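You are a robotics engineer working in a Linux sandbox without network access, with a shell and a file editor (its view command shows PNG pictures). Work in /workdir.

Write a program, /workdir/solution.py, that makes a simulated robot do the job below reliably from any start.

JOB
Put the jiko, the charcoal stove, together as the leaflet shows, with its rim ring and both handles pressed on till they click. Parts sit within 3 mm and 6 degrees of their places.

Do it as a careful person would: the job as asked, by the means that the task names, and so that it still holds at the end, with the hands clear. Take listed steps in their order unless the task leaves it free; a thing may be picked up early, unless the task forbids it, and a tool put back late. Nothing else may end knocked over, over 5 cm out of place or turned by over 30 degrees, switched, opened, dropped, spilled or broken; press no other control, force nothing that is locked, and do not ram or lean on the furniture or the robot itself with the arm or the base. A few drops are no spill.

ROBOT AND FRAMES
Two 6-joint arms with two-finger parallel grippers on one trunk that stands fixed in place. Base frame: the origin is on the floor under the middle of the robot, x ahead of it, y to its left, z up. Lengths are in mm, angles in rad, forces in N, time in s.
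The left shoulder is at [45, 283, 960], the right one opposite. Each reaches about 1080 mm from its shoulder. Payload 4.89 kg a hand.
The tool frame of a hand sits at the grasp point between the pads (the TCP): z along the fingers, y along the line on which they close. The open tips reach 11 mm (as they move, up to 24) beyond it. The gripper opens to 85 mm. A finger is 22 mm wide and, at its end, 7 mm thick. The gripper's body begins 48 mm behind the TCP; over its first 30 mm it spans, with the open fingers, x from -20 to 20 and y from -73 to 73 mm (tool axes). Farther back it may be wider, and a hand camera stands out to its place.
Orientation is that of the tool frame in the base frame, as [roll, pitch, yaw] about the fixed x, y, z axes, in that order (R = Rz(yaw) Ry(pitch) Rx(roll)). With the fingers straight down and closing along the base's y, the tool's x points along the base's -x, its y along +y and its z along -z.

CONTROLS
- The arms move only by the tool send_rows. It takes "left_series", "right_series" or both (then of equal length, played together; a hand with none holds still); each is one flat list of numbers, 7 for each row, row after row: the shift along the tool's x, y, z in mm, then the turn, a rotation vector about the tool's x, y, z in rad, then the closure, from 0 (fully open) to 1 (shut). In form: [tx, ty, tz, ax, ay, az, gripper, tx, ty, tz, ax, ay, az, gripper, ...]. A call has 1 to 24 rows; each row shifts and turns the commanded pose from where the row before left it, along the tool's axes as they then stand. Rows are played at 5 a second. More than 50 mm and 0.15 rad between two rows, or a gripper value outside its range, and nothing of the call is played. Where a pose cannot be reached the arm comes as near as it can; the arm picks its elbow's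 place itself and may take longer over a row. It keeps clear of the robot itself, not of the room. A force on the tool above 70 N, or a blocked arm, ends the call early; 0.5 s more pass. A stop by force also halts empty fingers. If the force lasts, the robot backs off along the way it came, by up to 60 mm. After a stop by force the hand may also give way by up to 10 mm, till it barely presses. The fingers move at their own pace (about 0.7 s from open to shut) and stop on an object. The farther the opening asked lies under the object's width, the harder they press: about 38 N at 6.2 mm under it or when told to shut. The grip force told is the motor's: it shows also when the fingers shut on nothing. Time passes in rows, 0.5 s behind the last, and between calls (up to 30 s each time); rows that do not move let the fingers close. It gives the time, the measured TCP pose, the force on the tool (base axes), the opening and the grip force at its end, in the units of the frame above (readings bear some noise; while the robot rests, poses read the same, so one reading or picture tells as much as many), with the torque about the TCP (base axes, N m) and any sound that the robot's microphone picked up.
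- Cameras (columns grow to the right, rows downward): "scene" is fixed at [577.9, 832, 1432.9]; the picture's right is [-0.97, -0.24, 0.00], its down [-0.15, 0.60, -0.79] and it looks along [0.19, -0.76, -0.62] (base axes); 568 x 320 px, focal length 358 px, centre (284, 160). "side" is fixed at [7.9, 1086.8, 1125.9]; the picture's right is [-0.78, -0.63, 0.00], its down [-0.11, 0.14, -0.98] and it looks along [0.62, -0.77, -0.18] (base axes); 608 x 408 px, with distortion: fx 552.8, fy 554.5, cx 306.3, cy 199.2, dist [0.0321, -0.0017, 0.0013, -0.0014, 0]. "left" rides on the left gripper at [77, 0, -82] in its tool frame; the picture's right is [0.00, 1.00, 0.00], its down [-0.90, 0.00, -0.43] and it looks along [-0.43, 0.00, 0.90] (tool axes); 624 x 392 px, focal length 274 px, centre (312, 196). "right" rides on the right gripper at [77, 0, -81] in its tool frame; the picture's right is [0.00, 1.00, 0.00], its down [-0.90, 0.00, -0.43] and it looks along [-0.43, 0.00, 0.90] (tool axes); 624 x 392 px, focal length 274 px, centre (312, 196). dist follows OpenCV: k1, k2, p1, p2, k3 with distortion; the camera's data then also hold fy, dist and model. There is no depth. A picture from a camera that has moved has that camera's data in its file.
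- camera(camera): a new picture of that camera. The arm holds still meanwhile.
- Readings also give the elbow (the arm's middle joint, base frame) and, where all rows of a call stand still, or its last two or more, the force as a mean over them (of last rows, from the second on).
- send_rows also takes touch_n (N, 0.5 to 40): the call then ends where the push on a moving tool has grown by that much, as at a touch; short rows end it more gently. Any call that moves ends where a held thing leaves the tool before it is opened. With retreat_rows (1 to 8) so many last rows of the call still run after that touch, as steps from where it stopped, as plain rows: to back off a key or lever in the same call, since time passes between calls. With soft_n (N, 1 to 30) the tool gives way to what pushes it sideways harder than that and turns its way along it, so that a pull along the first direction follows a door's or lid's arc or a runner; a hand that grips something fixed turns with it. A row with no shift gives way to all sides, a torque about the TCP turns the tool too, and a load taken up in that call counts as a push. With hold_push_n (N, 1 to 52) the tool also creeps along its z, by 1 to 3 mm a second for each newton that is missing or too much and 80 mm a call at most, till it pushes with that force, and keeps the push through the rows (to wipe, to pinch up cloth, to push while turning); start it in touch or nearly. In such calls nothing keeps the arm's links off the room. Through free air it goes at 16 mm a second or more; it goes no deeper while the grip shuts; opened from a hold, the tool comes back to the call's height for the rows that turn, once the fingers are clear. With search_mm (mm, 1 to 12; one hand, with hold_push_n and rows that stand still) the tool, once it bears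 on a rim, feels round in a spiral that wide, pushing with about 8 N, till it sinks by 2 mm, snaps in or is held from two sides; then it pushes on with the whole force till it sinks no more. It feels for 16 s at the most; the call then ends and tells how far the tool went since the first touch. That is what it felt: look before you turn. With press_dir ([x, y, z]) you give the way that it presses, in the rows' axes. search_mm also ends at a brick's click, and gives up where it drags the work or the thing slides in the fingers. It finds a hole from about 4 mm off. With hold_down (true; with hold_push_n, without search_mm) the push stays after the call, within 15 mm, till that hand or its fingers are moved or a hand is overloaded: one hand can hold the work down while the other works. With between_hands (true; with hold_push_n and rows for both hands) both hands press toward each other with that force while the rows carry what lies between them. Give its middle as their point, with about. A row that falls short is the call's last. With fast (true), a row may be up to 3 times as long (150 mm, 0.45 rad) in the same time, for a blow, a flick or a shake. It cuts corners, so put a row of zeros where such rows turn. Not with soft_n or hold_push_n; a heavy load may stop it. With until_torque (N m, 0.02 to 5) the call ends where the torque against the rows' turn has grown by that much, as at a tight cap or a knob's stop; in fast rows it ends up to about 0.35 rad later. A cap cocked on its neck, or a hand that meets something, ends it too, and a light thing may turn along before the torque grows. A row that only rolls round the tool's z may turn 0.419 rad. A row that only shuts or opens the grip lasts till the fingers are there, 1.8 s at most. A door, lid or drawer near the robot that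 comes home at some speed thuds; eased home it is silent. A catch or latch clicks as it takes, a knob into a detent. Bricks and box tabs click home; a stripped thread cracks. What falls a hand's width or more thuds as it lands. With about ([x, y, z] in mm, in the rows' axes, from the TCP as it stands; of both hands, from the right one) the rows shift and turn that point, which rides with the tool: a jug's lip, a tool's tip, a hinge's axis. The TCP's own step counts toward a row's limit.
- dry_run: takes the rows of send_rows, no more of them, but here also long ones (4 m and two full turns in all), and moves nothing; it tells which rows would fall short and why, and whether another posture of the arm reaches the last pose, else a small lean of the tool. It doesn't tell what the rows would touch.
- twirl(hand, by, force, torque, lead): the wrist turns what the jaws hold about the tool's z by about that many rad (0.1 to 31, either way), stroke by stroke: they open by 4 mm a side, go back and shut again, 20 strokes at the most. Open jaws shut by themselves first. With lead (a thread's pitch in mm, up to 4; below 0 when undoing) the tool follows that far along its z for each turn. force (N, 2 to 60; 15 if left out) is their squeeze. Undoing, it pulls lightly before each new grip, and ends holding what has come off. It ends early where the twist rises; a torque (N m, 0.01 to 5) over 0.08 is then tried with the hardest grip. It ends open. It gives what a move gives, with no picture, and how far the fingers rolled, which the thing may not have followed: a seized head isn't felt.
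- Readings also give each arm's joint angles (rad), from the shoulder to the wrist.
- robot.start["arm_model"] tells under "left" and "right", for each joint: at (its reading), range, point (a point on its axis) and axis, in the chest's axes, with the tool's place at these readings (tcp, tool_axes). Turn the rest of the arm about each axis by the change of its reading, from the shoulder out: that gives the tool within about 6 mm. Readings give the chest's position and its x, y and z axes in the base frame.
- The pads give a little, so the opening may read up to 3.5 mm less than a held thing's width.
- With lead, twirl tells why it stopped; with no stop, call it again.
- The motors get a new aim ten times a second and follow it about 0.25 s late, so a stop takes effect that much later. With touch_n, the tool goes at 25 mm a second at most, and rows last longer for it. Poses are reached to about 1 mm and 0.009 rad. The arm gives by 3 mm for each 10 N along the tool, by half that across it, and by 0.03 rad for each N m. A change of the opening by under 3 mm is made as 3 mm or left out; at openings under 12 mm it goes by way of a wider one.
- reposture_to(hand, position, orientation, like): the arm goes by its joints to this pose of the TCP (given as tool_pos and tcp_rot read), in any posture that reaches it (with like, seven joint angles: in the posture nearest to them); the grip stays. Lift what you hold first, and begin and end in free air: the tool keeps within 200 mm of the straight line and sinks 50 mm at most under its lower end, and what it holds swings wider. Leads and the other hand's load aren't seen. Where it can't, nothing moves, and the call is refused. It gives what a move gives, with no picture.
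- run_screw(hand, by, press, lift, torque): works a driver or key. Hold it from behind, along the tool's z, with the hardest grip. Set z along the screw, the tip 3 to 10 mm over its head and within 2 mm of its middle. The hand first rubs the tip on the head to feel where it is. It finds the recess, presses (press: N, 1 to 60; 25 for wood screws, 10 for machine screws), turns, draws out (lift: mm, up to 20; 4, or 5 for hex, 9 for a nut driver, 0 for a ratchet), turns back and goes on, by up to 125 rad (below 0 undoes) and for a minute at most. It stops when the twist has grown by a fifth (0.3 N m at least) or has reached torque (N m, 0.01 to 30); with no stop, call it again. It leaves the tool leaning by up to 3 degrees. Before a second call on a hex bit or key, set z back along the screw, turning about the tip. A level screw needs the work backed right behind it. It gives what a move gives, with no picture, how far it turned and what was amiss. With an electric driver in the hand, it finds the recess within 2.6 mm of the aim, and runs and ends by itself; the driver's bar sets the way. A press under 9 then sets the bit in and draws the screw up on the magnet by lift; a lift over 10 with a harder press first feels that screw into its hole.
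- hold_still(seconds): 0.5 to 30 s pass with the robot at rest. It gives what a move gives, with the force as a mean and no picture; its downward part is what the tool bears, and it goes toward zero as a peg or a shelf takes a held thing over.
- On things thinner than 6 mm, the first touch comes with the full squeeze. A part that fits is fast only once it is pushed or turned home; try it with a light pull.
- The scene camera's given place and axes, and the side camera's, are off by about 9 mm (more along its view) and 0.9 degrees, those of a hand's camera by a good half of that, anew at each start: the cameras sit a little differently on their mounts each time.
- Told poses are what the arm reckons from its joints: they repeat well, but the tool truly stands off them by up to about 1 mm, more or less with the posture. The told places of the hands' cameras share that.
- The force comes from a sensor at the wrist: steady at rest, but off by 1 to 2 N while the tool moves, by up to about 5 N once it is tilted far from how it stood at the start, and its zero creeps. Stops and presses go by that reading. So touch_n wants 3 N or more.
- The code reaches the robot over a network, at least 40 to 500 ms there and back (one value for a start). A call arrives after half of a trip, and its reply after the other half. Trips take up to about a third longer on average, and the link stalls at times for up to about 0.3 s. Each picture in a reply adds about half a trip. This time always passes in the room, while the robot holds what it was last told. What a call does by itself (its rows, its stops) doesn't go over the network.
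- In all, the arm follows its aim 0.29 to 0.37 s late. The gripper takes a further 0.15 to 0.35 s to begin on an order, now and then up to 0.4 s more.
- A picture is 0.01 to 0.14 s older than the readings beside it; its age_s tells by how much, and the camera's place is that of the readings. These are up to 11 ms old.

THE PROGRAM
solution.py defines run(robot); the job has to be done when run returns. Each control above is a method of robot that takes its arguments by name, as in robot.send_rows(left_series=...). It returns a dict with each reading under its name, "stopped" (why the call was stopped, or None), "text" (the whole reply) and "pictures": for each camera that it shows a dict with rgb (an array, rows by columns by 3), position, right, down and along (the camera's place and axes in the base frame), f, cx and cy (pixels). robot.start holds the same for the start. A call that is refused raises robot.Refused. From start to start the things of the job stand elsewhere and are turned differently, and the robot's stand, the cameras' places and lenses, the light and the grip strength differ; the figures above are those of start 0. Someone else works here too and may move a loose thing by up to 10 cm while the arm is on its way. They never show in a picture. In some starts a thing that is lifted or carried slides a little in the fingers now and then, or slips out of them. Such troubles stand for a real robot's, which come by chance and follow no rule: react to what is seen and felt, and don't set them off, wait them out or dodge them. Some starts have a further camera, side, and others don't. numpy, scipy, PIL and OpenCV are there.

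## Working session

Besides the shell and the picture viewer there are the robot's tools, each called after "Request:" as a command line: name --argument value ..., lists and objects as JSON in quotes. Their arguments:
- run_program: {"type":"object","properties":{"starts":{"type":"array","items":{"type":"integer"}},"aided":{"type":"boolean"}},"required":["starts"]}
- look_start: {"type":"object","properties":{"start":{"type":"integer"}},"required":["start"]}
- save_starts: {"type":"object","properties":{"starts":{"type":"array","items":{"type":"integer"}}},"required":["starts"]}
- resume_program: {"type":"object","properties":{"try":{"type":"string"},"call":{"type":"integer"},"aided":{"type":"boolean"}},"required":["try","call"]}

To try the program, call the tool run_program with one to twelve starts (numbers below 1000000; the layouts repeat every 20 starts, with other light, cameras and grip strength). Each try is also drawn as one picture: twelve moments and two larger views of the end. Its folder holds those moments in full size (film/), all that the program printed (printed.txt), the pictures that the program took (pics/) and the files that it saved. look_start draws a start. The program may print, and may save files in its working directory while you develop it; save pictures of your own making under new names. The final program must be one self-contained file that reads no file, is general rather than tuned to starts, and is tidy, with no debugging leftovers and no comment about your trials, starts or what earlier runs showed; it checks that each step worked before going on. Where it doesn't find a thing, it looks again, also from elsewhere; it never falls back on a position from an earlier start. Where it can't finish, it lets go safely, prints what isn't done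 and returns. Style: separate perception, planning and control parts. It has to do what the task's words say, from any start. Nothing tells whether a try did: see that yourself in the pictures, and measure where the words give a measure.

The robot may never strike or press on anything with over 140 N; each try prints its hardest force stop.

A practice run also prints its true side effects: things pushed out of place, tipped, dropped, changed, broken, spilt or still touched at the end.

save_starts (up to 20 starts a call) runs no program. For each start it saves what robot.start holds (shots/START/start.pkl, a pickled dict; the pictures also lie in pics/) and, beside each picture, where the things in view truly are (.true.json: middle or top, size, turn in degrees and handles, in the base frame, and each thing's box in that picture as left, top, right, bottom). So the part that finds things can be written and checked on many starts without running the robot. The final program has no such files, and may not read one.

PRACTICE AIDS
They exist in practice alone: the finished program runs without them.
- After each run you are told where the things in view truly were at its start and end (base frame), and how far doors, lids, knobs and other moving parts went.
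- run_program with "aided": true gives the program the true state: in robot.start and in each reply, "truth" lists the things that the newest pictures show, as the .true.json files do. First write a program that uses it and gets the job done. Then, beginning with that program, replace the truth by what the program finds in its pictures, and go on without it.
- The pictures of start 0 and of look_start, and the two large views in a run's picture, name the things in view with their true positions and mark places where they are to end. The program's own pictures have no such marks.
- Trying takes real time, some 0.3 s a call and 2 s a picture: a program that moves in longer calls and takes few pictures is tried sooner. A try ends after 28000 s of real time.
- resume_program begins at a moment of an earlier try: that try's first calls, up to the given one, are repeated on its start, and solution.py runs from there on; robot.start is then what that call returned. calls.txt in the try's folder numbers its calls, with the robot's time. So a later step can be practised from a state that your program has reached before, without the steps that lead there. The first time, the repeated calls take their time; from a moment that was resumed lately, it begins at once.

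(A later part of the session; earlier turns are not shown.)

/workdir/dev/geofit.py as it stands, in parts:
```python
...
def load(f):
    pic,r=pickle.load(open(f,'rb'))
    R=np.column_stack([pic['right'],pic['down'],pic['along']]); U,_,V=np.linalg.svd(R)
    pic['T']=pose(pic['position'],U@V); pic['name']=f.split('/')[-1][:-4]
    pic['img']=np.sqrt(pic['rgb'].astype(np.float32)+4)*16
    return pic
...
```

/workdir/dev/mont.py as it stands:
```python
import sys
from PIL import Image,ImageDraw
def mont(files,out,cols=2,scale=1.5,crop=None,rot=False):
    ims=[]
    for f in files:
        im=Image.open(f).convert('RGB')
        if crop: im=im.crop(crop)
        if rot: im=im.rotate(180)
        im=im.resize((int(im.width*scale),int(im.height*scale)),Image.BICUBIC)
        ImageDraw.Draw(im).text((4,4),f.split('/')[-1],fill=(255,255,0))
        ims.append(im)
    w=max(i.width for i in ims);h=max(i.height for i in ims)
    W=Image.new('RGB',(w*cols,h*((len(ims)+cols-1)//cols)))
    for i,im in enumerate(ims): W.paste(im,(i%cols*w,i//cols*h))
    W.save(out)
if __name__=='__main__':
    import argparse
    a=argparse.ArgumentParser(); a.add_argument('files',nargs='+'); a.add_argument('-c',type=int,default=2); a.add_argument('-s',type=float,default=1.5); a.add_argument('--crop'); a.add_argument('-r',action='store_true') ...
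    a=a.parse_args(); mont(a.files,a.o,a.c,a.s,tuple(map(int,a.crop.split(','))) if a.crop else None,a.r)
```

Request:
resume_program --try "006_start1" --call 87 --aided true

```text
start 1: the program ran to its end; ended at 154 s after 34 calls; force stops 0; side effects: none; picture: runs/009_start1/film.png
truly, at the start (base frame, mm): jiko body middle [776.0, 44.0, 799.0], turned -97.0 degrees; ash pan middle [850.0, -442.0, 766.0], turned -160.0 degrees; clay liner middle [817.0, -228.0, 786.0], turned -85.0 degrees; iron grate middle [665.0, -211.0, 764.0], turned -85.0 degrees; pot rest middle [651.0, 431.0, 781.0], turned -83.0 degrees; pot rest middle [661.0, 344.0, 781.0], turned -83.0 degrees; pot rest middle [671.0, 258.0, 781.0], turned -83.0 degrees; rim ring middle [789.0, 420.0, 763.0], turned 0.0 degrees; wooden handle middle [629.0, -308.0, 756.0], turned 110.0 degrees; wooden handle middle [719.0, -381.0, 756.0], turned -70.0 degrees; liner board middle [771.0, -278.0, 756.0], turned -85.0 degrees; rim board middle [780.0, 362.0, 756.0], turned -83.0 degrees
truly, at the end (base frame, mm): jiko body middle [776.0, 44.0, 799.0], turned -97.0 degrees; ash pan middle [815.0, -530.0, 759.0], turned -166.0 degrees; clay liner middle [768.0, 45.0, 837.0], turned -83.0 degrees; iron grate middle [770.0, 45.0, 827.0], turned -82.0 degrees; pot rest middle [651.0, 431.0, 780.0], turned -83.0 degrees; pot rest middle [661.0, 345.0, 780.0], turned -83.0 degrees; pot rest middle [671.0, 258.0, 780.0], turned -83.0 degrees; rim ring middle [769.0, 45.0, 864.0], turned 0.0 degrees; wooden handle middle [629.0, -308.0, 756.0], turned 110.0 degrees; wooden handle middle [719.0, -381.0, 756.0], turned -70.0 degrees; rim board middle [780.0, 362.0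, 756.0], turned -83.0 degrees; liner board middle [771.0, -278.0, 756.0], turned -85.0 degrees; leaflet middle [1140.0, 37.0, 873.0], turned -86.0 degrees; small orange t-shirt middle [1079.0, 380.0, 762.0], its own corners (two of the hem, then the upper outer ends) [[1000.0, 374.0, 742.0], [1077.0, 381.0, 741.0], [1127.0, 283.0, 741.0], [1025.0, 451.0, 741.0]], the middle of its top edge [1167.0, 360.0, 744.0], 20% lying open; small yellow t-shirt middle [1074.0, -303.0, 761.0], its own corners (two of the hem, then the upper outer ends) [[1044.0, -318.0, 746.0], [1070.0, -321.0, 741.0], [1136.0, -389.0, 741.0], [1053.0, -208.0, 745.0]], the middle of its top edge [1122.0, -279.0, 742.0], 21% lying open
0.141]
left_elbow: [330.2, 374.9, 1286.1]
right_tool_pos: [768.7, -44.7, 901.9]
right_tcp_rot: [2.941, -0.002, 3.134]
right_force: [-2.5, -0.4, 10.4]
right_wrist_torque: [-0.08, 0.1, 0.02]
right_width: 0.0
right_gripper_force: 27.0
right_joint angles: [0.26, 0.782, 0.0, 1.124, 1.957, 1.377, 0.272]
right_elbow: [347.9, -335.9, 1262.2]
left joints allow a turn about the tool's z of: [3.142, -2.793]
right joints allow a turn about the tool's z of: [2.793, -3.316]
chest position: [-0.7, 0.0, 959.9]
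chest axes: [[1.0, 0.0, 0.0007], [0.0, 1.0, 0.0], [-0.0007, 0.0, 1.0]]
heard: snap
['stopped', 'text', 't', 'left_tool_pos', 'left_tcp_rot', 'left_force', 'left_wrist_torque', 'left_width', 'left_gripper_force', 'left_joint angles', 'left_elbow', 'right_tool_pos', 'right_tcp_rot', 'right_force', 'right_wrist_torque', 'right_width', 'right_gripper_force', 'right_joint angles', 'right_elbow', "left joints allow a turn about the tool's z of", "right joints allow a turn about the tool's z of", 'chest position', 'chest axes', 'heard', 'truth', 'pictures']
[([769.0, 45.0, 864.0], 0.0, 0, [850.0, 878.0])]
    left [769.1, 135.2, 902.0] F [-2.3, 0.3, 14.1] T [0.03, 0.12, 0.0] w 0.0 29.0  []
    right [768.7, -44.7, 901.8] F [-4.8, 0.3, 14.1] T [-0.05, 0.1, -0.02] w 0.0 27.0  []
[([769.0, 45.0, 864.0], 0.0, 0, [850.0, 878.0])]
    left [769.0, 135.2, 901.9] F [-2.8, 0.3, 17.8] T [0.03, 0.13, 0.0] w 0.0 29.5  []
    right [768.7, -44.7, 901.8] F [-5.4, 0.0, 17.8] T [-0.04, 0.12, 0.0] w 0.0 27.2  []
[([769.0, 45.0, 864.0], 0.0, 0, [850.0, 878.0])]
    left [769.0, 135.2, 901.9] F [-3.4, 0.6, 21.4] T [0.02, 0.16, 0.01] w 0.0 28.5  []
    right [768.7, -44.8, 901.8] F [-6.2, 0.0, 20.8] T [-0.06, 0.12, 0.0] w 0.0 27.1  []
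[([769.0, 45.0, 864.0], 0.0, 0, [850.0, 878.0])]
    left [769.0, 135.2, 901.9] F [-3.9, 0.7, 24.8] T [0.0, 0.17, 0.01] w 0.0 29.1  []
    right [768.7, -44.8, 901.7] F [-6.4, -0.3, 24.7] T [-0.06, 0.2, 0.01] w 0.0 26.5  []
[([769.0, 45.0, 864.0], 0.0, 0, [850.0, 878.0])]
    left [769.0, 135.2, 901.8] F [-4.3, 0.8, 28.6] T [0.0, 0.19, 0.0] w 0.0 28.9  []
    right [768.7, -44.8, 901.7] F [-7.5, -0.3, 27.8] T [-0.06, 0.16, 0.01] w 0.0 26.6  []
[([769.0, 45.0, 864.0], 0.0, 0, [850.0, 878.0])]
    left [769.0, 135.3, 901.8] F [-4.9, 0.8, 32.3] T [0.03, 0.23, 0.02] w 0.0 29.1  []
    right [768.7, -44.8, 901.7] F [-5.3, -1.4, 30.6] T [-0.04, 0.17, 0.04] w 0.0 27.0  []
[([769.0, 45.0, 864.0], 0.0, 0, [850.0, 878.0])]
[([769.0, 45.0, 864.0], 0.0, 0, [850.0, 878.0])]
```

```bash
cd /workdir && cat $(ls -d runs/* | tail -1)/printed.txt | cut -c1-220
```

```text
    right [599.6, -349.4, 1001.6] F [0.3, -0.1, -0.1] T [0.01, 0.02, -0.01] w 0.0 26.9  []
move left [769.1 134.7 963.5] err [-0.1  0.3 -0.3] [ 0.2  -0.06 -0.32] t 130.8
move left [769.1 134.7 908.5] err [-0.2 -0.5  0.4] [ 0.08 -0.11  0.21] t 131.9
move left [769.1 134.7 908.5] err [ 0.3  0.4 -0.6] [ 0.08 -0.11  0.21] t 132.9
move right [769.1 -45.1 963.5] err [ 0.   0.4 -0.5] [-0.02  0.23  0.09] t 135.7
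move right [769.1 -45.1 908.5] err [ 0.1 -0.9  0.5] [ 0.15 -0.4   0.09] t 136.9
move right [769.1 -45.1 908.5] err [ 0.   0.4 -0.8] [-0.08  0.29 -0.43] t 137.9
    left [769.4, 135.0, 906.0] F [-0.2, 0.1, 0.0] T [0.0, -0.02, 0.03] w 0.0 29.4  []
    right [768.7, -44.5, 905.7] F [0.2, 0.9, -0.4] T [-0.13, 0.05, 0.02] w 0.0 27.3  []
[([769.0, 45.0, 865.0], 0.0, 0, [851.0, 880.0])]
    left [769.5, 135.0, 904.0] F [0.0, -0.1, -0.4] T [0.01, 0.01, 0.02] w 0.0 28.8  []
    right [768.8, -44.6, 903.9] F [0.4, 0.6, -0.5] T [-0.06, 0.06, 0.01] w 0.0 27.3  []
[([769.0, 45.0, 865.0], 0.0, 0, [851.0, 880.0])]
    left [769.5, 135.1, 903.5] F [-0.2, 0.1, 2.8] T [0.0, 0.03, 0.01] w 0.0 28.7  []
    right [768.9, -44.7, 903.2] F [-0.1, 0.6, 2.1] T [-0.1, 0.03, 0.02] w 0.0 27.1  []
[([769.0, 45.0, 865.0], 0.0, 0, [851.0, 880.0])]
    left [769.3, 135.2, 903.3] F [-0.7, 0.1, 5.1] T [0.02, 0.04, 0.01] w 0.0 28.7  []
    right [769.0, -44.7, 903.0] F [-0.4, 0.3, 4.6] T [-0.07, 0.03, 0.0] w 0.0 26.4  []
[([769.0, 45.0, 865.0], 0.0, 0, [851.0, 880.0])]
    left [769.3, 135.2, 903.0] F [-1.3, 0.4, 8.4] T [0.0, 0.05, 0.01] w 0.0 29.0  []
    right [769.0, -44.7, 902.7] F [-0.9, 0.1, 7.7] T [-0.08, 0.07, 0.01] w 0.0 27.4  []
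[([770.0, 45.0, 865.0], 0.0, 0, [851.0, 879.0])]
    left [769.1, 135.2, 902.0] F [-2.8, 0.2, 10.9] T [0.08, 0.11, 0.0] w 0.0 28.8  [('heard', 'snap')]
    right [768.7, -44.7, 901.9] F [-2.5, -0.4, 10.4] T [-0.08, 0.1, 0.02] w 0.0 27.0  [('heard', 'snap')]
t: 144.9
left_tool_pos: [769.1, 135.2, 902.0]
left_tcp_rot: [-2.938, 0.004, 3.14]
left_force: [-2.8, 0.2, 10.9]
left_wrist_torque: [0.08, 0.11, 0.0]
left_width: 0.0
left_gripper_force: 28.8
left_joint angles: [0.141, 0.698, 0.0, 1.265, 1.995, 1.37, 0.141]
left_elbow: [330.2, 374.9, 1286.1]
right_tool_pos: [768.7, -44.7, 901.9]
right_tcp_rot: [2.941, -0.002, 3.134]
right_force: [-2.5, -0.4, 10.4]
right_wrist_torque: [-0.08, 0.1, 0.02]
right_width: 0.0
right_gripper_force: 27.0
right_joint angles: [0.26, 0.782, 0.0, 1.124, 1.957, 1.377, 0.272]
right_elbow: [347.9, -335.9, 1262.2]
left joints allow a turn about the tool's z of: [3.142, -2.793]
right joints allow a turn about the tool's z of: [2.793, -3.316]
chest position: [-0.7, 0.0, 959.9]
chest axes: [[1.0, 0.0, 0.0007], [0.0, 1.0, 0.0], [-0.0007, 0.0, 1.0]]
heard: snap
['stopped', 'text', 't', 'left_tool_pos', 'left_tcp_rot', 'left_force', 'left_wrist_torque', 'left_width', 'left_gripper_force', 'left_joint angles', 'left_elbow', 'right_tool_pos', 'right_tcp_rot', 'right_force', 'right
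[([769.0, 45.0, 864.0], 0.0, 0, [850.0, 878.0])]
    left [769.1, 135.2, 902.0] F [-2.3, 0.3, 14.1] T [0.03, 0.12, 0.0] w 0.0 29.0  []
    right [768.7, -44.7, 901.8] F [-4.8, 0.3, 14.1] T [-0.05, 0.1, -0.02] w 0.0 27.0  []
[([769.0, 45.0, 864.0], 0.0, 0, [850.0, 878.0])]
    left [769.0, 135.2, 901.9] F [-2.8, 0.3, 17.8] T [0.03, 0.13, 0.0] w 0.0 29.5  []
    right [768.7, -44.7, 901.8] F [-5.4, 0.0, 17.8] T [-0.04, 0.12, 0.0] w 0.0 27.2  []
[([769.0, 45.0, 864.0], 0.0, 0, [850.0, 878.0])]
    left [769.0, 135.2, 901.9] F [-3.4, 0.6, 21.4] T [0.02, 0.16, 0.01] w 0.0 28.5  []
    right [768.7, -44.8, 901.8] F [-6.2, 0.0, 20.8] T [-0.06, 0.12, 0.0] w 0.0 27.1  []
[([769.0, 45.0, 864.0], 0.0, 0, [850.0, 878.0])]
    left [769.0, 135.2, 901.9] F [-3.9, 0.7, 24.8] T [0.0, 0.17, 0.01] w 0.0 29.1  []
    right [768.7, -44.8, 901.7] F [-6.4, -0.3, 24.7] T [-0.06, 0.2, 0.01] w 0.0 26.5  []
[([769.0, 45.0, 864.0], 0.0, 0, [850.0, 878.0])]
    left [769.0, 135.2, 901.8] F [-4.3, 0.8, 28.6] T [0.0, 0.19, 0.0] w 0.0 28.9  []
    right [768.7, -44.8, 901.7] F [-7.5, -0.3, 27.8] T [-0.06, 0.16, 0.01] w 0.0 26.6  []
[([769.0, 45.0, 864.0], 0.0, 0, [850.0, 878.0])]
    left [769.0, 135.3, 901.8] F [-4.9, 0.8, 32.3] T [0.03, 0.23, 0.02] w 0.0 29.1  []
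    right [768.7, -44.8, 901.7] F [-5.3, -1.4, 30.6] T [-0.04, 0.17, 0.04] w 0.0 27.0  []
[([769.0, 45.0, 864.0], 0.0, 0, [850.0, 878.0])]
[([769.0, 45.0, 864.0], 0.0, 0, [850.0, 878.0])]
```

```bash
cd /workdir && cat dev/g4.py dev/g5.py dev/g6.py; tail -5 runs/009_start1/calls.txt; python3 -c "
import pickle
for f in ('P','P2','C'): print({k:round(float(v),2) for k,v in pickle.load(open(f'dev/{f}.pkl','rb')).items()})"
```

```text
exec(open('/workdir/dev/g2.py').read().split("if __name__")[0].replace("Prism([centred(2*p.hx,2*p.hy),centred(2*p.hx-.1,2*p.hy-.1)],p.zfl-1,p.zfl+.1)","box(-p.hx,p.hx,-p.hy0,p.hy,p.zfl-.1,p.zfl+.05)").replace("box(78,","box(85,").replace("box(74,","box(81,"))
P.update(pickle.load(open('dev/P.pkl','rb')))
P.update(Rt=93,Ri=90,hy=35,hy0=35,zf=0.01,az0=88,az1=98,mz0=0)
pr={c:(2 if int(c[1])<3 else .4) for c in cams}
fit(build,P,cams+[k for k in P if k not in cams+['bz','zf','mz0']],views,Rs=(3,3,2,2,1.5),prior=pr)
pickle.dump(P,open('/workdir/dev/P2.pkl','wb'))
C={c:P[c] for c in cams}
def T(W,d):
    for name,obs in d.items(): print(name,np.round(apply(inv(W),tri(C,*obs)),1))
T(shift(661,344,749)@turn(Z,-83),dict(tip=[('rest0',1503,256),('rest1',235,772)],back=[('rest0',1705,253),('rest1',415,767)],standtop=[('rest0',1703,291),('rest1',429,880)]))
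T(shift(850,-442,766)@turn(Z,-160),dict(pl=[('pan0',137,836),('pan1',919,742),('pan2',1435,875)],pr=[('pan0',193,1032),('pan1',804,820),('pan2',1569,980)],
  el=[('pan0',493,742),('pan1',1184,942),('pan2',1665,763)],er=[('pan0',550,866),('pan1',1117,1058),('pan2',1750,803)],k=[('pan0',80,942),('pan2',1415,985)],k2=[('pan0',88,978),('pan2',1432,1005)],w=[('pan0',153,858),('pan1',909,767)]))
T(shift(629,-308,756)@turn(Z,110)@turn(Y,81),dict(a=[('h0',1035,238),('h1',1677,267)],b=[('h0',1059,296),('h1',1699,305)],c=[('h0',972,251),('h1',1616,264)],d=[('h0',1002,327),('h1',1642,314)]))
T(shift(629,-308,756)@turn(Z,110)@turn(Y,-81),dict(a=[('h0',1035,238),('h1',1677,267)],b=[('h0',1059,296),('h1',1699,305)],c=[('h0',972,251),('h1',1616,264)],d=[('h0',1002,327),('h1',1642,314)]))
T(shift(771,-278,749)@turn(Z,-85),dict(a=[('h0',965,115),('h1',1602,170)],b=[('h0',1016,204),('h1',1648,204)],c=[('h0',972,208),('h1',1607,205)],d=[('h0',1231,176),('h1',1834,200)]))
exec(open('/workdir/dev/geofit.py').read())
from types import SimpleNamespace as NS
P0=pickle.load(open('dev/P2.pkl','rb')); cams=[h+str(i) for h in 'LR' for i in range(6)]; C={c:P0[c] for c in cams}
def Wp(P,W): return W@twist(np.array([P.get('w%d'%i,0)*(1 if i<3 else .01) for i in range(6)]))
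def go(mk,D,W,names,wf,out,fix=()):
    P=dict(C,**D); b=lambda P:[(mk(NS(**P)),Wp(P,W),None)]; vs=[V[n] for n in names]
    fit(b,P,['w%d'%i for i in wf],vs,Rs=(6,4,3),sp=2.03)
    fit(b,P,['w%d'%i for i in wf]+[k for k in D if k not in fix],vs,Rs=(4,3,2,2,1.5),sp=2.03,prior={k:1.5 for k in D})
    draw(b,P,vs,out)
go(lambda p:Shape(Lathe([(p.ri,p.H),(p.ro,p.H),(p.ro,0),(p.ro-3,0),(p.ro-3,p.zb),(p.ri,p.zb)])),dict(ri=73.5,ro=97.5,H=28,zb=25),shift(789,420,749),['ring0','ring1','rest0'],[0,1],'/workdir/t1.png')
go(lambda p:Shape(Lathe([(p.ri,p.H),(p.ro,p.H),(p.rb,0),(p.rh,0),(p.rh,p.zl),(p.rl,p.zl)])),dict(ri=74,ro=87.5,H=75,rb=62,rh=40,zl=10,rl=54),shift(817,-228,749),['liner1','grate1','body3'],[0,1],'/workdir/t2.png')
go(lambda p:Shape(Lathe([(0,0),(p.r,0),(p.r,p.h),(p.k,p.h),(p.k,p.H),(0,p.H)])),dict(r=53,h=8,k=7,H=30),shift(665,-211,749),['grate0','grate1','h1'],[0,1],'/workdir/t3.png')
go(lambda p:Shape(Prism([[(-p.a,p.z0),(p.a,p.z0),(p.a,p.H),(-p.L,p.H),(-p.L,p.zb),(-p.a,p.zb)]],-p.t,p.t,turn(X,90)),Prism([centred(2*p.so,2*p.so),centred(2*p.si,2*p.si)],0,p.sh)),dict(a=4,z0=0,H=64,L=56,zb=50,t=4,so=8,si=5,sh=24),shift(661,344,749)@turn(Z,-83)@shift(26),['rest0','rest1'],[0,1,4,5],'/workdir/t4.png',fix=['z0'])
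go(lambda p:Shape(rod(p.r,-p.L,p.L,turn(X,90)),box(-p.nx,p.nx,-p.ny,p.ny,-p.nz,-9),box(-p.tx,p.tx,-p.ty,p.ty,-p.tz,-p.nz)),dict(r=10,L=40,nx=3.5,ny=12.5,nz=30,tx=2,ty=10,tz=52),shift(629,-308,756)@turn(Z,110)@turn(Y,81)@shift(0,0,21),['h0','h1','grate0'],range(6),'/workdir/t5.png',fix=['tz'])
go(lambda p:Shape(Prism([rectangle(-p.w,p.w,0,p.L),rectangle(-p.wi,p.wi,0.01,p.Li)],p.z0,p.z1),box(-p.wi,p.wi,0,p.Li,p.z0,p.zf),box(-p.pw,p.pw,-p.pt,0,0,p.ph),box(-p.kw,p.kw,-p.kl,-p.pt,p.k0,p.k1)),
  dict(w=25,wi=23,L=135,Li=133,z0=0,z1=27,zf=2,pw=33,pt=3,ph=38,kw=7,kl=32,k0=7,k1=31),shift(850,-442,766)@turn(Z,-160)@turn(X,-5)@shift(0,-51.5,-19),['pan0','pan1','pan2'],range(6),'/workdir/t6.png')
M=Image.new('RGB',(1920,1740))
for k in(0,1):
  for i in range(3): M.paste(Image.open(f't{k*3+i+1}.png'),(0,580*i))
  M.save(f'm{k+1}.png')
exec(open('/workdir/dev/geofit.py').read())
from types import SimpleNamespace as NS
P0=pickle.load(open('dev/P2.pkl','rb')); cams=[h+str(i) for h in 'LR' for i in range(6)]; C={c:P0[c] for c in cams}
MOUNT=pose((77,0,-81.6),np.column_stack([[0,1,0],[-0.9027,0,-0.4302],[-0.4302,0,0.9027]]))
vs=[]
for n in 'l0 fl20 fl40 fl60 fl80 fl90 r0 r1'.split():
    v=load(f'runs/005_start1/{n}.pkl'); v['hand']='R' if n[0]=='r' else 'L'; v['T']=MOUNT
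    v['w']=pickle.load(open(f'runs/005_start1/{n}.pkl','rb'))[1][('right' if n[0]=='r' else 'left')+'_width']; vs.append(v)
def ext(w): return np.sqrt(57.5**2-(37-(85.4-w)/2)**2)-44
def build(P):
    p=NS(**P); out=[]
    for v in vs:
        t=p.tip+ext(v['w']); y=v['w']/2+p.dy
        out.append((Shape(box(-p.hw,p.hw,y,y+p.th,t-p.L,t),box(-p.hw,p.hw,-y-p.th,-y,t-p.L,t)),lambda v:np.eye(4),[v['name']]))
    return out
P=dict(C,tip=11,dy=0,hw=11,th=7,L=37.5)
draw(build,P,[vs[0],vs[2],vs[4],vs[6]],'/workdir/t1.png',crop=(62,222,562,392),S=3,cols=1)
fit(build,P,['tip','dy','hw','th','L','L0','R0'],vs,Rs=(6,4,3,2,2),sp=1.03)
fit(build,P,['tip','dy','hw','th','L']+cams,vs,Rs=(3,2,2),sp=1.03,prior={c:(1 if int(c[1])<3 else .2) for c in cams})
draw(build,P,[vs[0],vs[2],vs[4],vs[6]],'/workdir/t2.png',crop=(62,222,562,392),S=3,cols=1)
im=Image.open('t2.png'); im.point(lambda x:int(255*(x/255)**.6)).save('m.png')
117 152.1 s send_rows
118 152.2 s camera
119 153.4 s send_rows
120 153.6 s camera
121 153.8 s camera
{'bx': 768.99, 'by': 45.74, 'bz': 740.0, 'byaw': -96.6, 'Rb': 95.0, 'zf': -0.19, 'Rw': 70.38, 'zw': 59.93, 'Rt': 89.89, 'Ri': 89.9, 'Rf': 67.12, 'zfl': 59.38, 'H': 117.69, 'my': 105.08, 'mw': 29.92, 'mz0': -0.14, 'mz1': 40.06, 'miw': 27.09, 'miz0': 4.56, 'miz1': 37.42, 'hx': 26.61, 'hy': 27.21, 'sr': 111.12, 'so': 7.3, 'si': 5.19, 'sz0': 84.83, 'sz1': 107.62, 'hr': 128.24, 'hox': 5.4, 'hoy': 13.32, 'hix': 3.29, 'hiy': 11.47, 'hz0': 71.84, 'hz1': 94.68, 'aw': 4.04, 'az0': 88.27, 'az1': 88.28, 'bw': 3.9, 'bz0': 76.37, 'bz1': 87.35, 'L0': 2.03, 'L1': -2.96, 'L2': 7.34, 'L3': 0.61, 'L4': 0.21, 'L5': -0.31, 'R0': 2.18, 'R1': 4.18, 'R2': -2.76, 'R3': -0.3, 'R4': -0.12, 'R5': -0.54}
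{'bx': 769.01, 'by': 45.75, 'bz': 740.0, 'byaw': -96.62, 'Rb': 95.0, 'zf': 0.01, 'Rw': 69.41, 'zw': 59.14, 'Rt': 93.1, 'Ri': 89.83, 'Rf': 67.04, 'zfl': 59.49, 'H': 117.65, 'my': 105.08, 'mw': 29.93, 'mz0': 0.0, 'mz1': 40.09, 'miw': 27.1, 'miz0': 4.61, 'miz1': 37.47, 'hx': 26.56, 'hy': 33.9, 'sr': 111.06, 'so': 7.3, 'si': 5.18, 'sz0': 84.84, 'sz1': 107.69, 'hr': 128.17, 'hox': 5.4, 'hoy': 13.32, 'hix': 3.24, 'hiy': 11.47, 'hz0': 71.84, 'hz1': 94.68, 'aw': 3.85, 'az0': 88.11, 'az1': 99.3, 'bw': 3.91, 'bz0': 76.3, 'bz1': 87.41, 'L0': 2.07, 'L1': -2.85, 'L2': 7.46, 'L3': 0.66, 'L4': 0.21, 'L5': -0.29, 'R0': 2.5, 'R1': 4.8, 'R2': -2.68, 'R3': -0.12, 'R4': -0.21, 'R5': -0.62, 'hy0': 33.41}
{'L0': 4.41, 'L1': -3.9, 'L2': 9.82, 'L3': 0.72, 'L4': -0.71, 'L5': 0.17, 'R0': 1.14, 'R1': 2.45, 'R2': -2.66, 'R3': 0.22, 'R4': -0.31, 'R5': -0.18}
```

```bash
cd /workdir && python3 dev/mont.py runs/003_start1/h0.png runs/003_start1/h1.png runs/003_start1/h2.png runs/003_start1/rest0.png runs/003_start1/rest1.png runs/003_start1/pan1.png -c 2 -s 1.3
```

```text
(no output)
```

View /workdir/m.png

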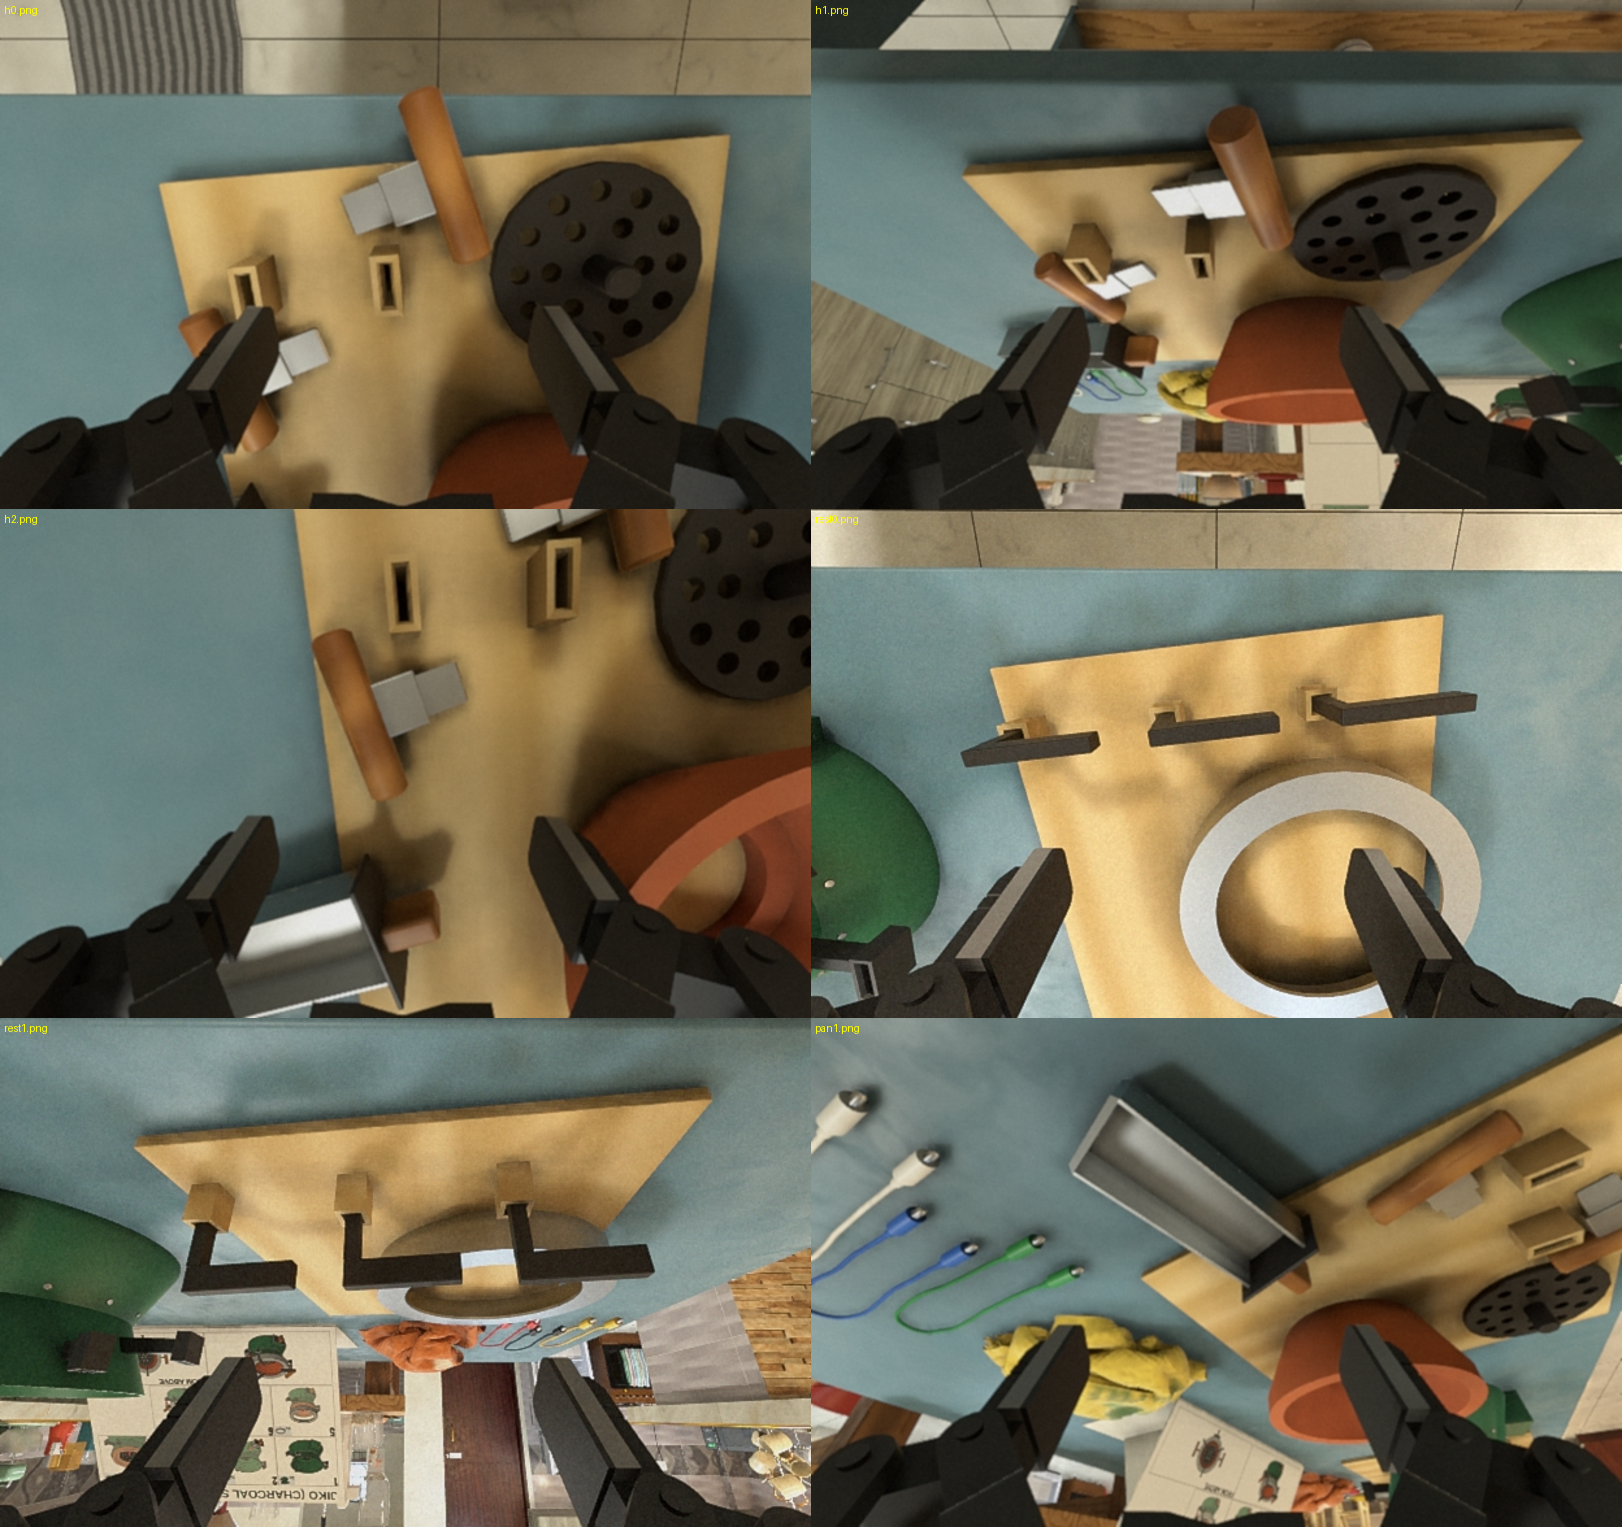

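```bash
cd /workdir && cat dev/g2.py; python3 - <<'E'
import pickle,json,glob
for s in range(20):
    st=pickle.load(open(f'shots/{s}/start.pkl','rb'))
    th={}
    for f in glob.glob(f'shots/{s}/pics/*.true.json'):
        for t in json.load(open(f))['things']: th[(t['name'],tuple(t['centre']))]=t
    g=lambda n:[(tuple(int(c) for c in t['centre']),int(t['yaw']),t['tilt']) for k,t in th.items() if k[0]==n]
    print(s,st['chest position'],'body',g('jiko body'),'leaf',g('leaflet'),'LB',g('liner board'),'RB',g('rim board'))
    print('     pan',g('ash pan'),'H',g('wooden handle'),'grate',g('iron grate'), 'liner',g('clay liner'))
print([t for k,t in th.items() if k[0]=='leaflet'])
print(st['arm_model']['right'])
E
```

```text
exec(open('/workdir/dev/geofit.py').read())
from types import SimpleNamespace as NS
P=dict(bx=776,by=44,bz=740,byaw=-97,Rb=88,zf=4,Rw=66,zw=70,Rt=88,Ri=85,Rf=62,zfl=72,H=118,
 my=112,mw=31,mz0=0.5,mz1=43,miw=28,miz0=7,miz1=39,hx=21,hy=21,
 sr=104,so=8,si=5,sz0=86,sz1=112,hr=127.5,hox=6,hoy=16,hix=3,hiy=13,hz0=74,hz1=98,aw=4,az0=90,az1=98,bw=4,bz0=82,bz1=90)
def body(P):
    p=NS(**P)
    s=[Lathe([(0,0),(p.Rb,0),(p.Rb,p.zf),(p.Rw,p.zw),(p.Rt,p.H),(p.Ri,p.H),(p.Rf,p.zfl),(0,p.zfl)]),
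       Prism([rectangle(-p.mw,p.mw,p.mz0,p.mz1),rectangle(-p.miw,p.miw,p.miz0,p.miz1)],60,p.my,turn(X,90)),
       Prism([centred(2*p.hx,2*p.hy),centred(2*p.hx-.1,2*p.hy-.1)],p.zfl-1,p.zfl+.1)]
    for a in(90,210,330):
        s+=[Prism([centred(2*p.so,2*p.so),centred(2*p.si,2*p.si)],p.sz0,p.sz1,turn(Z,a)@shift(p.sr)),box(78,p.sr-p.so,-p.aw,p.aw,p.az0,p.az1,turn(Z,a))]
    for a in(0,180):
        s+=[Prism([centred(2*p.hox,2*p.hoy),centred(2*p.hix,2*p.hiy)],p.hz0,p.hz1,turn(Z,a)@shift(p.hr)),box(74,p.hr-p.hox,-p.bw,p.bw,p.bz0,p.bz1,turn(Z,a))]
    return Shape(*s)
def build(P): return [(body(P),shift(P['bx'],P['by'],P['bz'])@turn(Z,P['byaw']),None)]
views=[V['body%d'%i] for i in range(1,8)]
cams=[h+str(i) for h in 'LR' for i in range(6)]
if __name__=='__main__':
  fit(build,P,cams+['bx','by','byaw'],views,Rs=(10,8,6,4),prior={c:(4 if int(c[1])<3 else .7) for c in cams})
  fit(build,P,cams+[k for k in P if k not in cams+['bz','H']],views,Rs=(5,4,3,3,2,2),prior={c:(4 if int(c[1])<3 else .7) for c in cams})
  draw(build,P,views[:6],'/workdir/m.png')
  pickle.dump(P,open('/workdir/dev/P.pkl','wb'))
0 [-0.0, 0.1, 960.0] body [((911, 14, 799), -89, 0)] leaf [] LB [((830, -280, 756), -90, 0)] RB [((831, 358, 756), -89, 0)]
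     pan [((718, -479, 759), -65, 0)] H [((889, -379, 756), 81, 81), ((862, -475, 747), -7, 81)] grate [((690, -181, 764), -5, 0)] liner [((880, -235, 786), -90, 0)]
1 [-0.0, 0.0, 960.0] body [((776, 44, 799), -97, 0)] leaf [] LB [((771, -278, 756), -85, 0)] RB [((780, 362, 756), -83, 0)]
     pan [((850, -442, 766), -160, 5)] H [((629, -308, 756), 110, 81), ((719, -381, 756), -70, 81)] grate [((665, -211, 764), -85, 0)] liner [((817, -228, 786), -85, 0)]
2 [-0.0, -0.0, 959.9] body [((910, -50, 799), -87, 0)] leaf [] LB [((830, -380, 756), -90, 0)] RB []
     pan [((878, -478, 768), -91, 0)] H [((744, -529, 754), 131, 82), ((826, -542, 752), 92, 71)] grate [((686, -274, 764), 169, 0)] liner [((880, -335, 786), -90, 0)]
3 [-0.1, 0.2, 960.0] body [((875, -73, 799), -90, 0)] leaf [] LB [((780, -380, 756), -90, 0)] RB [((772, 275, 756), -84, 0)]
     pan [((845, -528, 767), 70, 9)] H [((645, -441, 756), 148, 81), ((672, -571, 747), 4, 81)] grate [((680, -305, 764), -90, 0)] liner [((850, -349, 786), 94, 0)]
4 [-0.0, 0.0, 960.0] body [((862, -25, 799), -90, 0)] leaf [] LB [((780, -330, 756), -90, 0)] RB []
     pan [((828, -430, 768), -90, 0)] H [((804, -522, 747), 150, 81), ((657, -370, 780), -168, 3)] grate [((651, -172, 762), -144, 8)] liner [((830, -285, 786), -90, 0)]
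5 [-0.1, -0.1, 959.8] body [((871, 36, 799), -3, 0)] leaf [] LB [((830, -280, 756), -90, 0)] RB [((827, 330, 756), -92, 0)]
     pan [((878, -380, 768), -90, 0)] H [((792, -450, 750), -140, 77), ((745, -346, 756), 14, 81)] grate [((706, -190, 764), 176, 0)] liner [((880, -235, 786), -90, 0)]
6 [0.0, 0.1, 960.0] body [((848, 36, 799), 8, 0)] leaf [] LB [((842, -275, 756), -89, 0)] RB []
     pan [((891, -375, 768), -89, 0)] H [((714, -433, 752), -67, 74), ((867, -463, 747), 109, 81)] grate [((713, -183, 764), -69, 0)] liner [((892, -230, 786), -89, 0)]
7 [0.1, -0.0, 960.1] body [((930, -110, 799), -93, 0)] leaf [] LB [] RB []
     pan [((887, -601, 765), -18, 6)] H [((688, -580, 752), -74, 74), ((758, -480, 756), 168, 81)] grate [((719, -276, 763), -155, 9)] liner [((891, -386, 786), -91, 0)]
8 [0.1, 0.0, 959.9] body [((877, -9, 799), 2, 0)] leaf [] LB [((831, -337, 756), -97, 0)] RB [((827, 303, 756), -83, 0)]
     pan [((867, -442, 768), -97, 0)] H [((724, -354, 782), -97, 0), ((728, -468, 753), 90, 73)] grate [((741, -251, 764), -97, 0)] liner [((886, -298, 786), -97, 0)]
9 [-0.1, -0.3, 959.9] body [((820, 124, 799), -2, 0)] leaf [] LB [((780, -230, 756), -90, 0)] RB [((775, 397, 756), -92, 0)]
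     pan [((828, -330, 768), -90, 0)] H [((702, -430, 747), 163, 81), ((647, -349, 756), -174, 81)] grate [((642, -76, 762), -1, 8)] liner [((830, -185, 786), -90, 0)]
10 [-0.1, -0.0, 960.0] body [((865, 28, 799), -86, 0)] leaf [] LB [((780, -280, 756), -90, 0)] RB [((772, 359, 756), -87, 0)]
     pan [((805, -474, 764), -16, 5)] H [((671, -356, 770), -90, 50), ((628, -444, 751), 103, 75)] grate [((646, -177, 764), 7, 0)] liner [((858, -242, 786), -7, 0)]
11 [0.0, 0.1, 960.0] body [((825, 10, 799), -2, 0)] leaf [] LB [((780, -330, 756), -90, 0)] RB [((797, 302, 756), -89, 0)]
     pan [((828, -430, 768), -90, 0)] H [((649, -377, 756), 137, 81), ((703, -473, 754), -155, 86)] grate [((680, -255, 764), -90, 0)] liner [((830, -285, 786), -90, 0)]
12 [0.0, -0.2, 960.1] body [((866, -88, 799), -91, 0)] leaf [] LB [((766, -388, 756), -92, 0)] RB [((796, 212, 756), -91, 0)]
     pan [((814, -578, 764), -31, 5)] H [((657, -519, 754), 88, 102), ((726, -480, 756), 74, 81)] grate [((632, -298, 764), 79, 0)] liner [((818, -345, 786), -92, 0)]
13 [0.1, 0.0, 960.1] body [((863, -25, 799), -99, 0)] leaf [] LB [((780, -330, 756), -90, 0)] RB [((778, 295, 756), -90, 0)]
     pan [((719, -530, 759), 93, 0)] H [((675, -360, 782), -90, 0), ((728, -425, 774), 84, 55)] grate [((638, -144, 760), -125, 5)] liner [((830, -285, 786), -90, 0)]
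14 [0.0, 0.0, 960.0] body [((827, 30, 799), 98, 0)] leaf [] LB [((830, -280, 756), -90, 0)] RB [((839, 353, 756), -93, 0)]
     pan [((853, -461, 765), -179, 4)] H [((744, -475, 747), 56, 81), ((706, -300, 780), 90, 7)] grate [((730, -205, 764), -90, 0)] liner [((880, -235, 786), -90, 0)]
15 [-0.0, -0.0, 959.9] body [((800, -14, 799), -18, 0)] leaf [] LB [((780, -330, 756), -90, 0)] RB [((788, 295, 756), -94, 0)]
     pan [((712, -508, 765), -170, 4)] H [((675, -360, 782), -90, 0), ((794, -519, 747), -20, 81)] grate [((638, -254, 764), -139, 0)] liner [((858, -285, 786), 170, 0)]
16 [-0.0, -0.0, 960.0] body [((925, 30, 799), -90, 0)] leaf [] LB [((826, -267, 756), -87, 0)] RB []
     pan [((860, -367, 768), -87, 0)] H [((896, -473, 747), 32, 81), ((714, -402, 756), 27, 86)] grate [((679, -167, 764), -155, 0)] liner [((873, -219, 786), -87, 0)]
17 [-0.0, -0.1, 959.9] body [((879, -103, 799), -90, 0)] leaf [] LB [((784, -444, 756), -91, 0)] RB [((768, 197, 756), -90, 0)]
     pan [((830, -545, 768), -91, 0)] H [((630, -489, 755), -7, 104), ((664, -591, 752), 81, 70)] grate [((667, -272, 761), -158, 6)] liner [((860, -392, 786), 82, 0)]
18 [0.1, 0.2, 959.8] body [((802, -23, 799), -18, 0)] leaf [] LB [((783, -335, 756), -88, 0)] RB [((793, 296, 756), -93, 0)]
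     pan [((820, -481, 767), -161, 6)] H [((657, -510, 747), -108, 81), ((647, -416, 756), 81, 81)] grate [((681, -263, 764), -88, 0)] liner [((832, -288, 786), -88, 0)]
19 [-0.0, 0.2, 959.9] body [((942, -77, 799), -88, 0)] leaf [] LB [((830, -380, 756), -90, 0)] RB [((833, 255, 756), -84, 0)]
     pan [((877, -478, 768), -91, 0)] H [((712, -574, 747), -141, 81), ((825, -530, 768), -88, 28)] grate [((683, -210, 761), -133, 6)] liner [((880, -335, 786), -90, 0)]
[]
{'at': [-0.02775, 0.26808, 0.0, 1.59331, 1.86104, 1.57115, -0.02793], 'range': [[-2.96706, 2.96706], [-1.65806, 1.95477], [0.0, 0.0], [0.03491, 2.86234], [-1.15192, 4.76475], [-2.96706, 2.96706], [-3.05433, 3.05433]], 'point': [[60.0, -420.0, 0.0], [63.8, -282.1, 0.0], [63.8, -282.1, 0.0], [172.7, -416.1, 409.8], [548.1, -426.6, 297.5], [551.7, -299.6, 297.5], [651.6, -302.4, 197.5]], 'axis': [[0.0, 0.0, 1.0], [0.0277, 0.9996, 0.0], [0.0, 0.0, 0.0], [0.0277, 0.9996, 0.0], [-0.0277, -0.9996, 0.0], [-0.9996, 0.0277, 0.0003], [-0.0003, -0.0004, -1.0]], 'slides': [False, False, False, False, False, False, False], 'tcp': [651.5, -302.5, 55.5], 'tool_axes': [[-1.0, -0.0001, 0.0003], [-0.0001, 1.0, -0.0004], [-0.0003, -0.0004, -1.0]]}
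```

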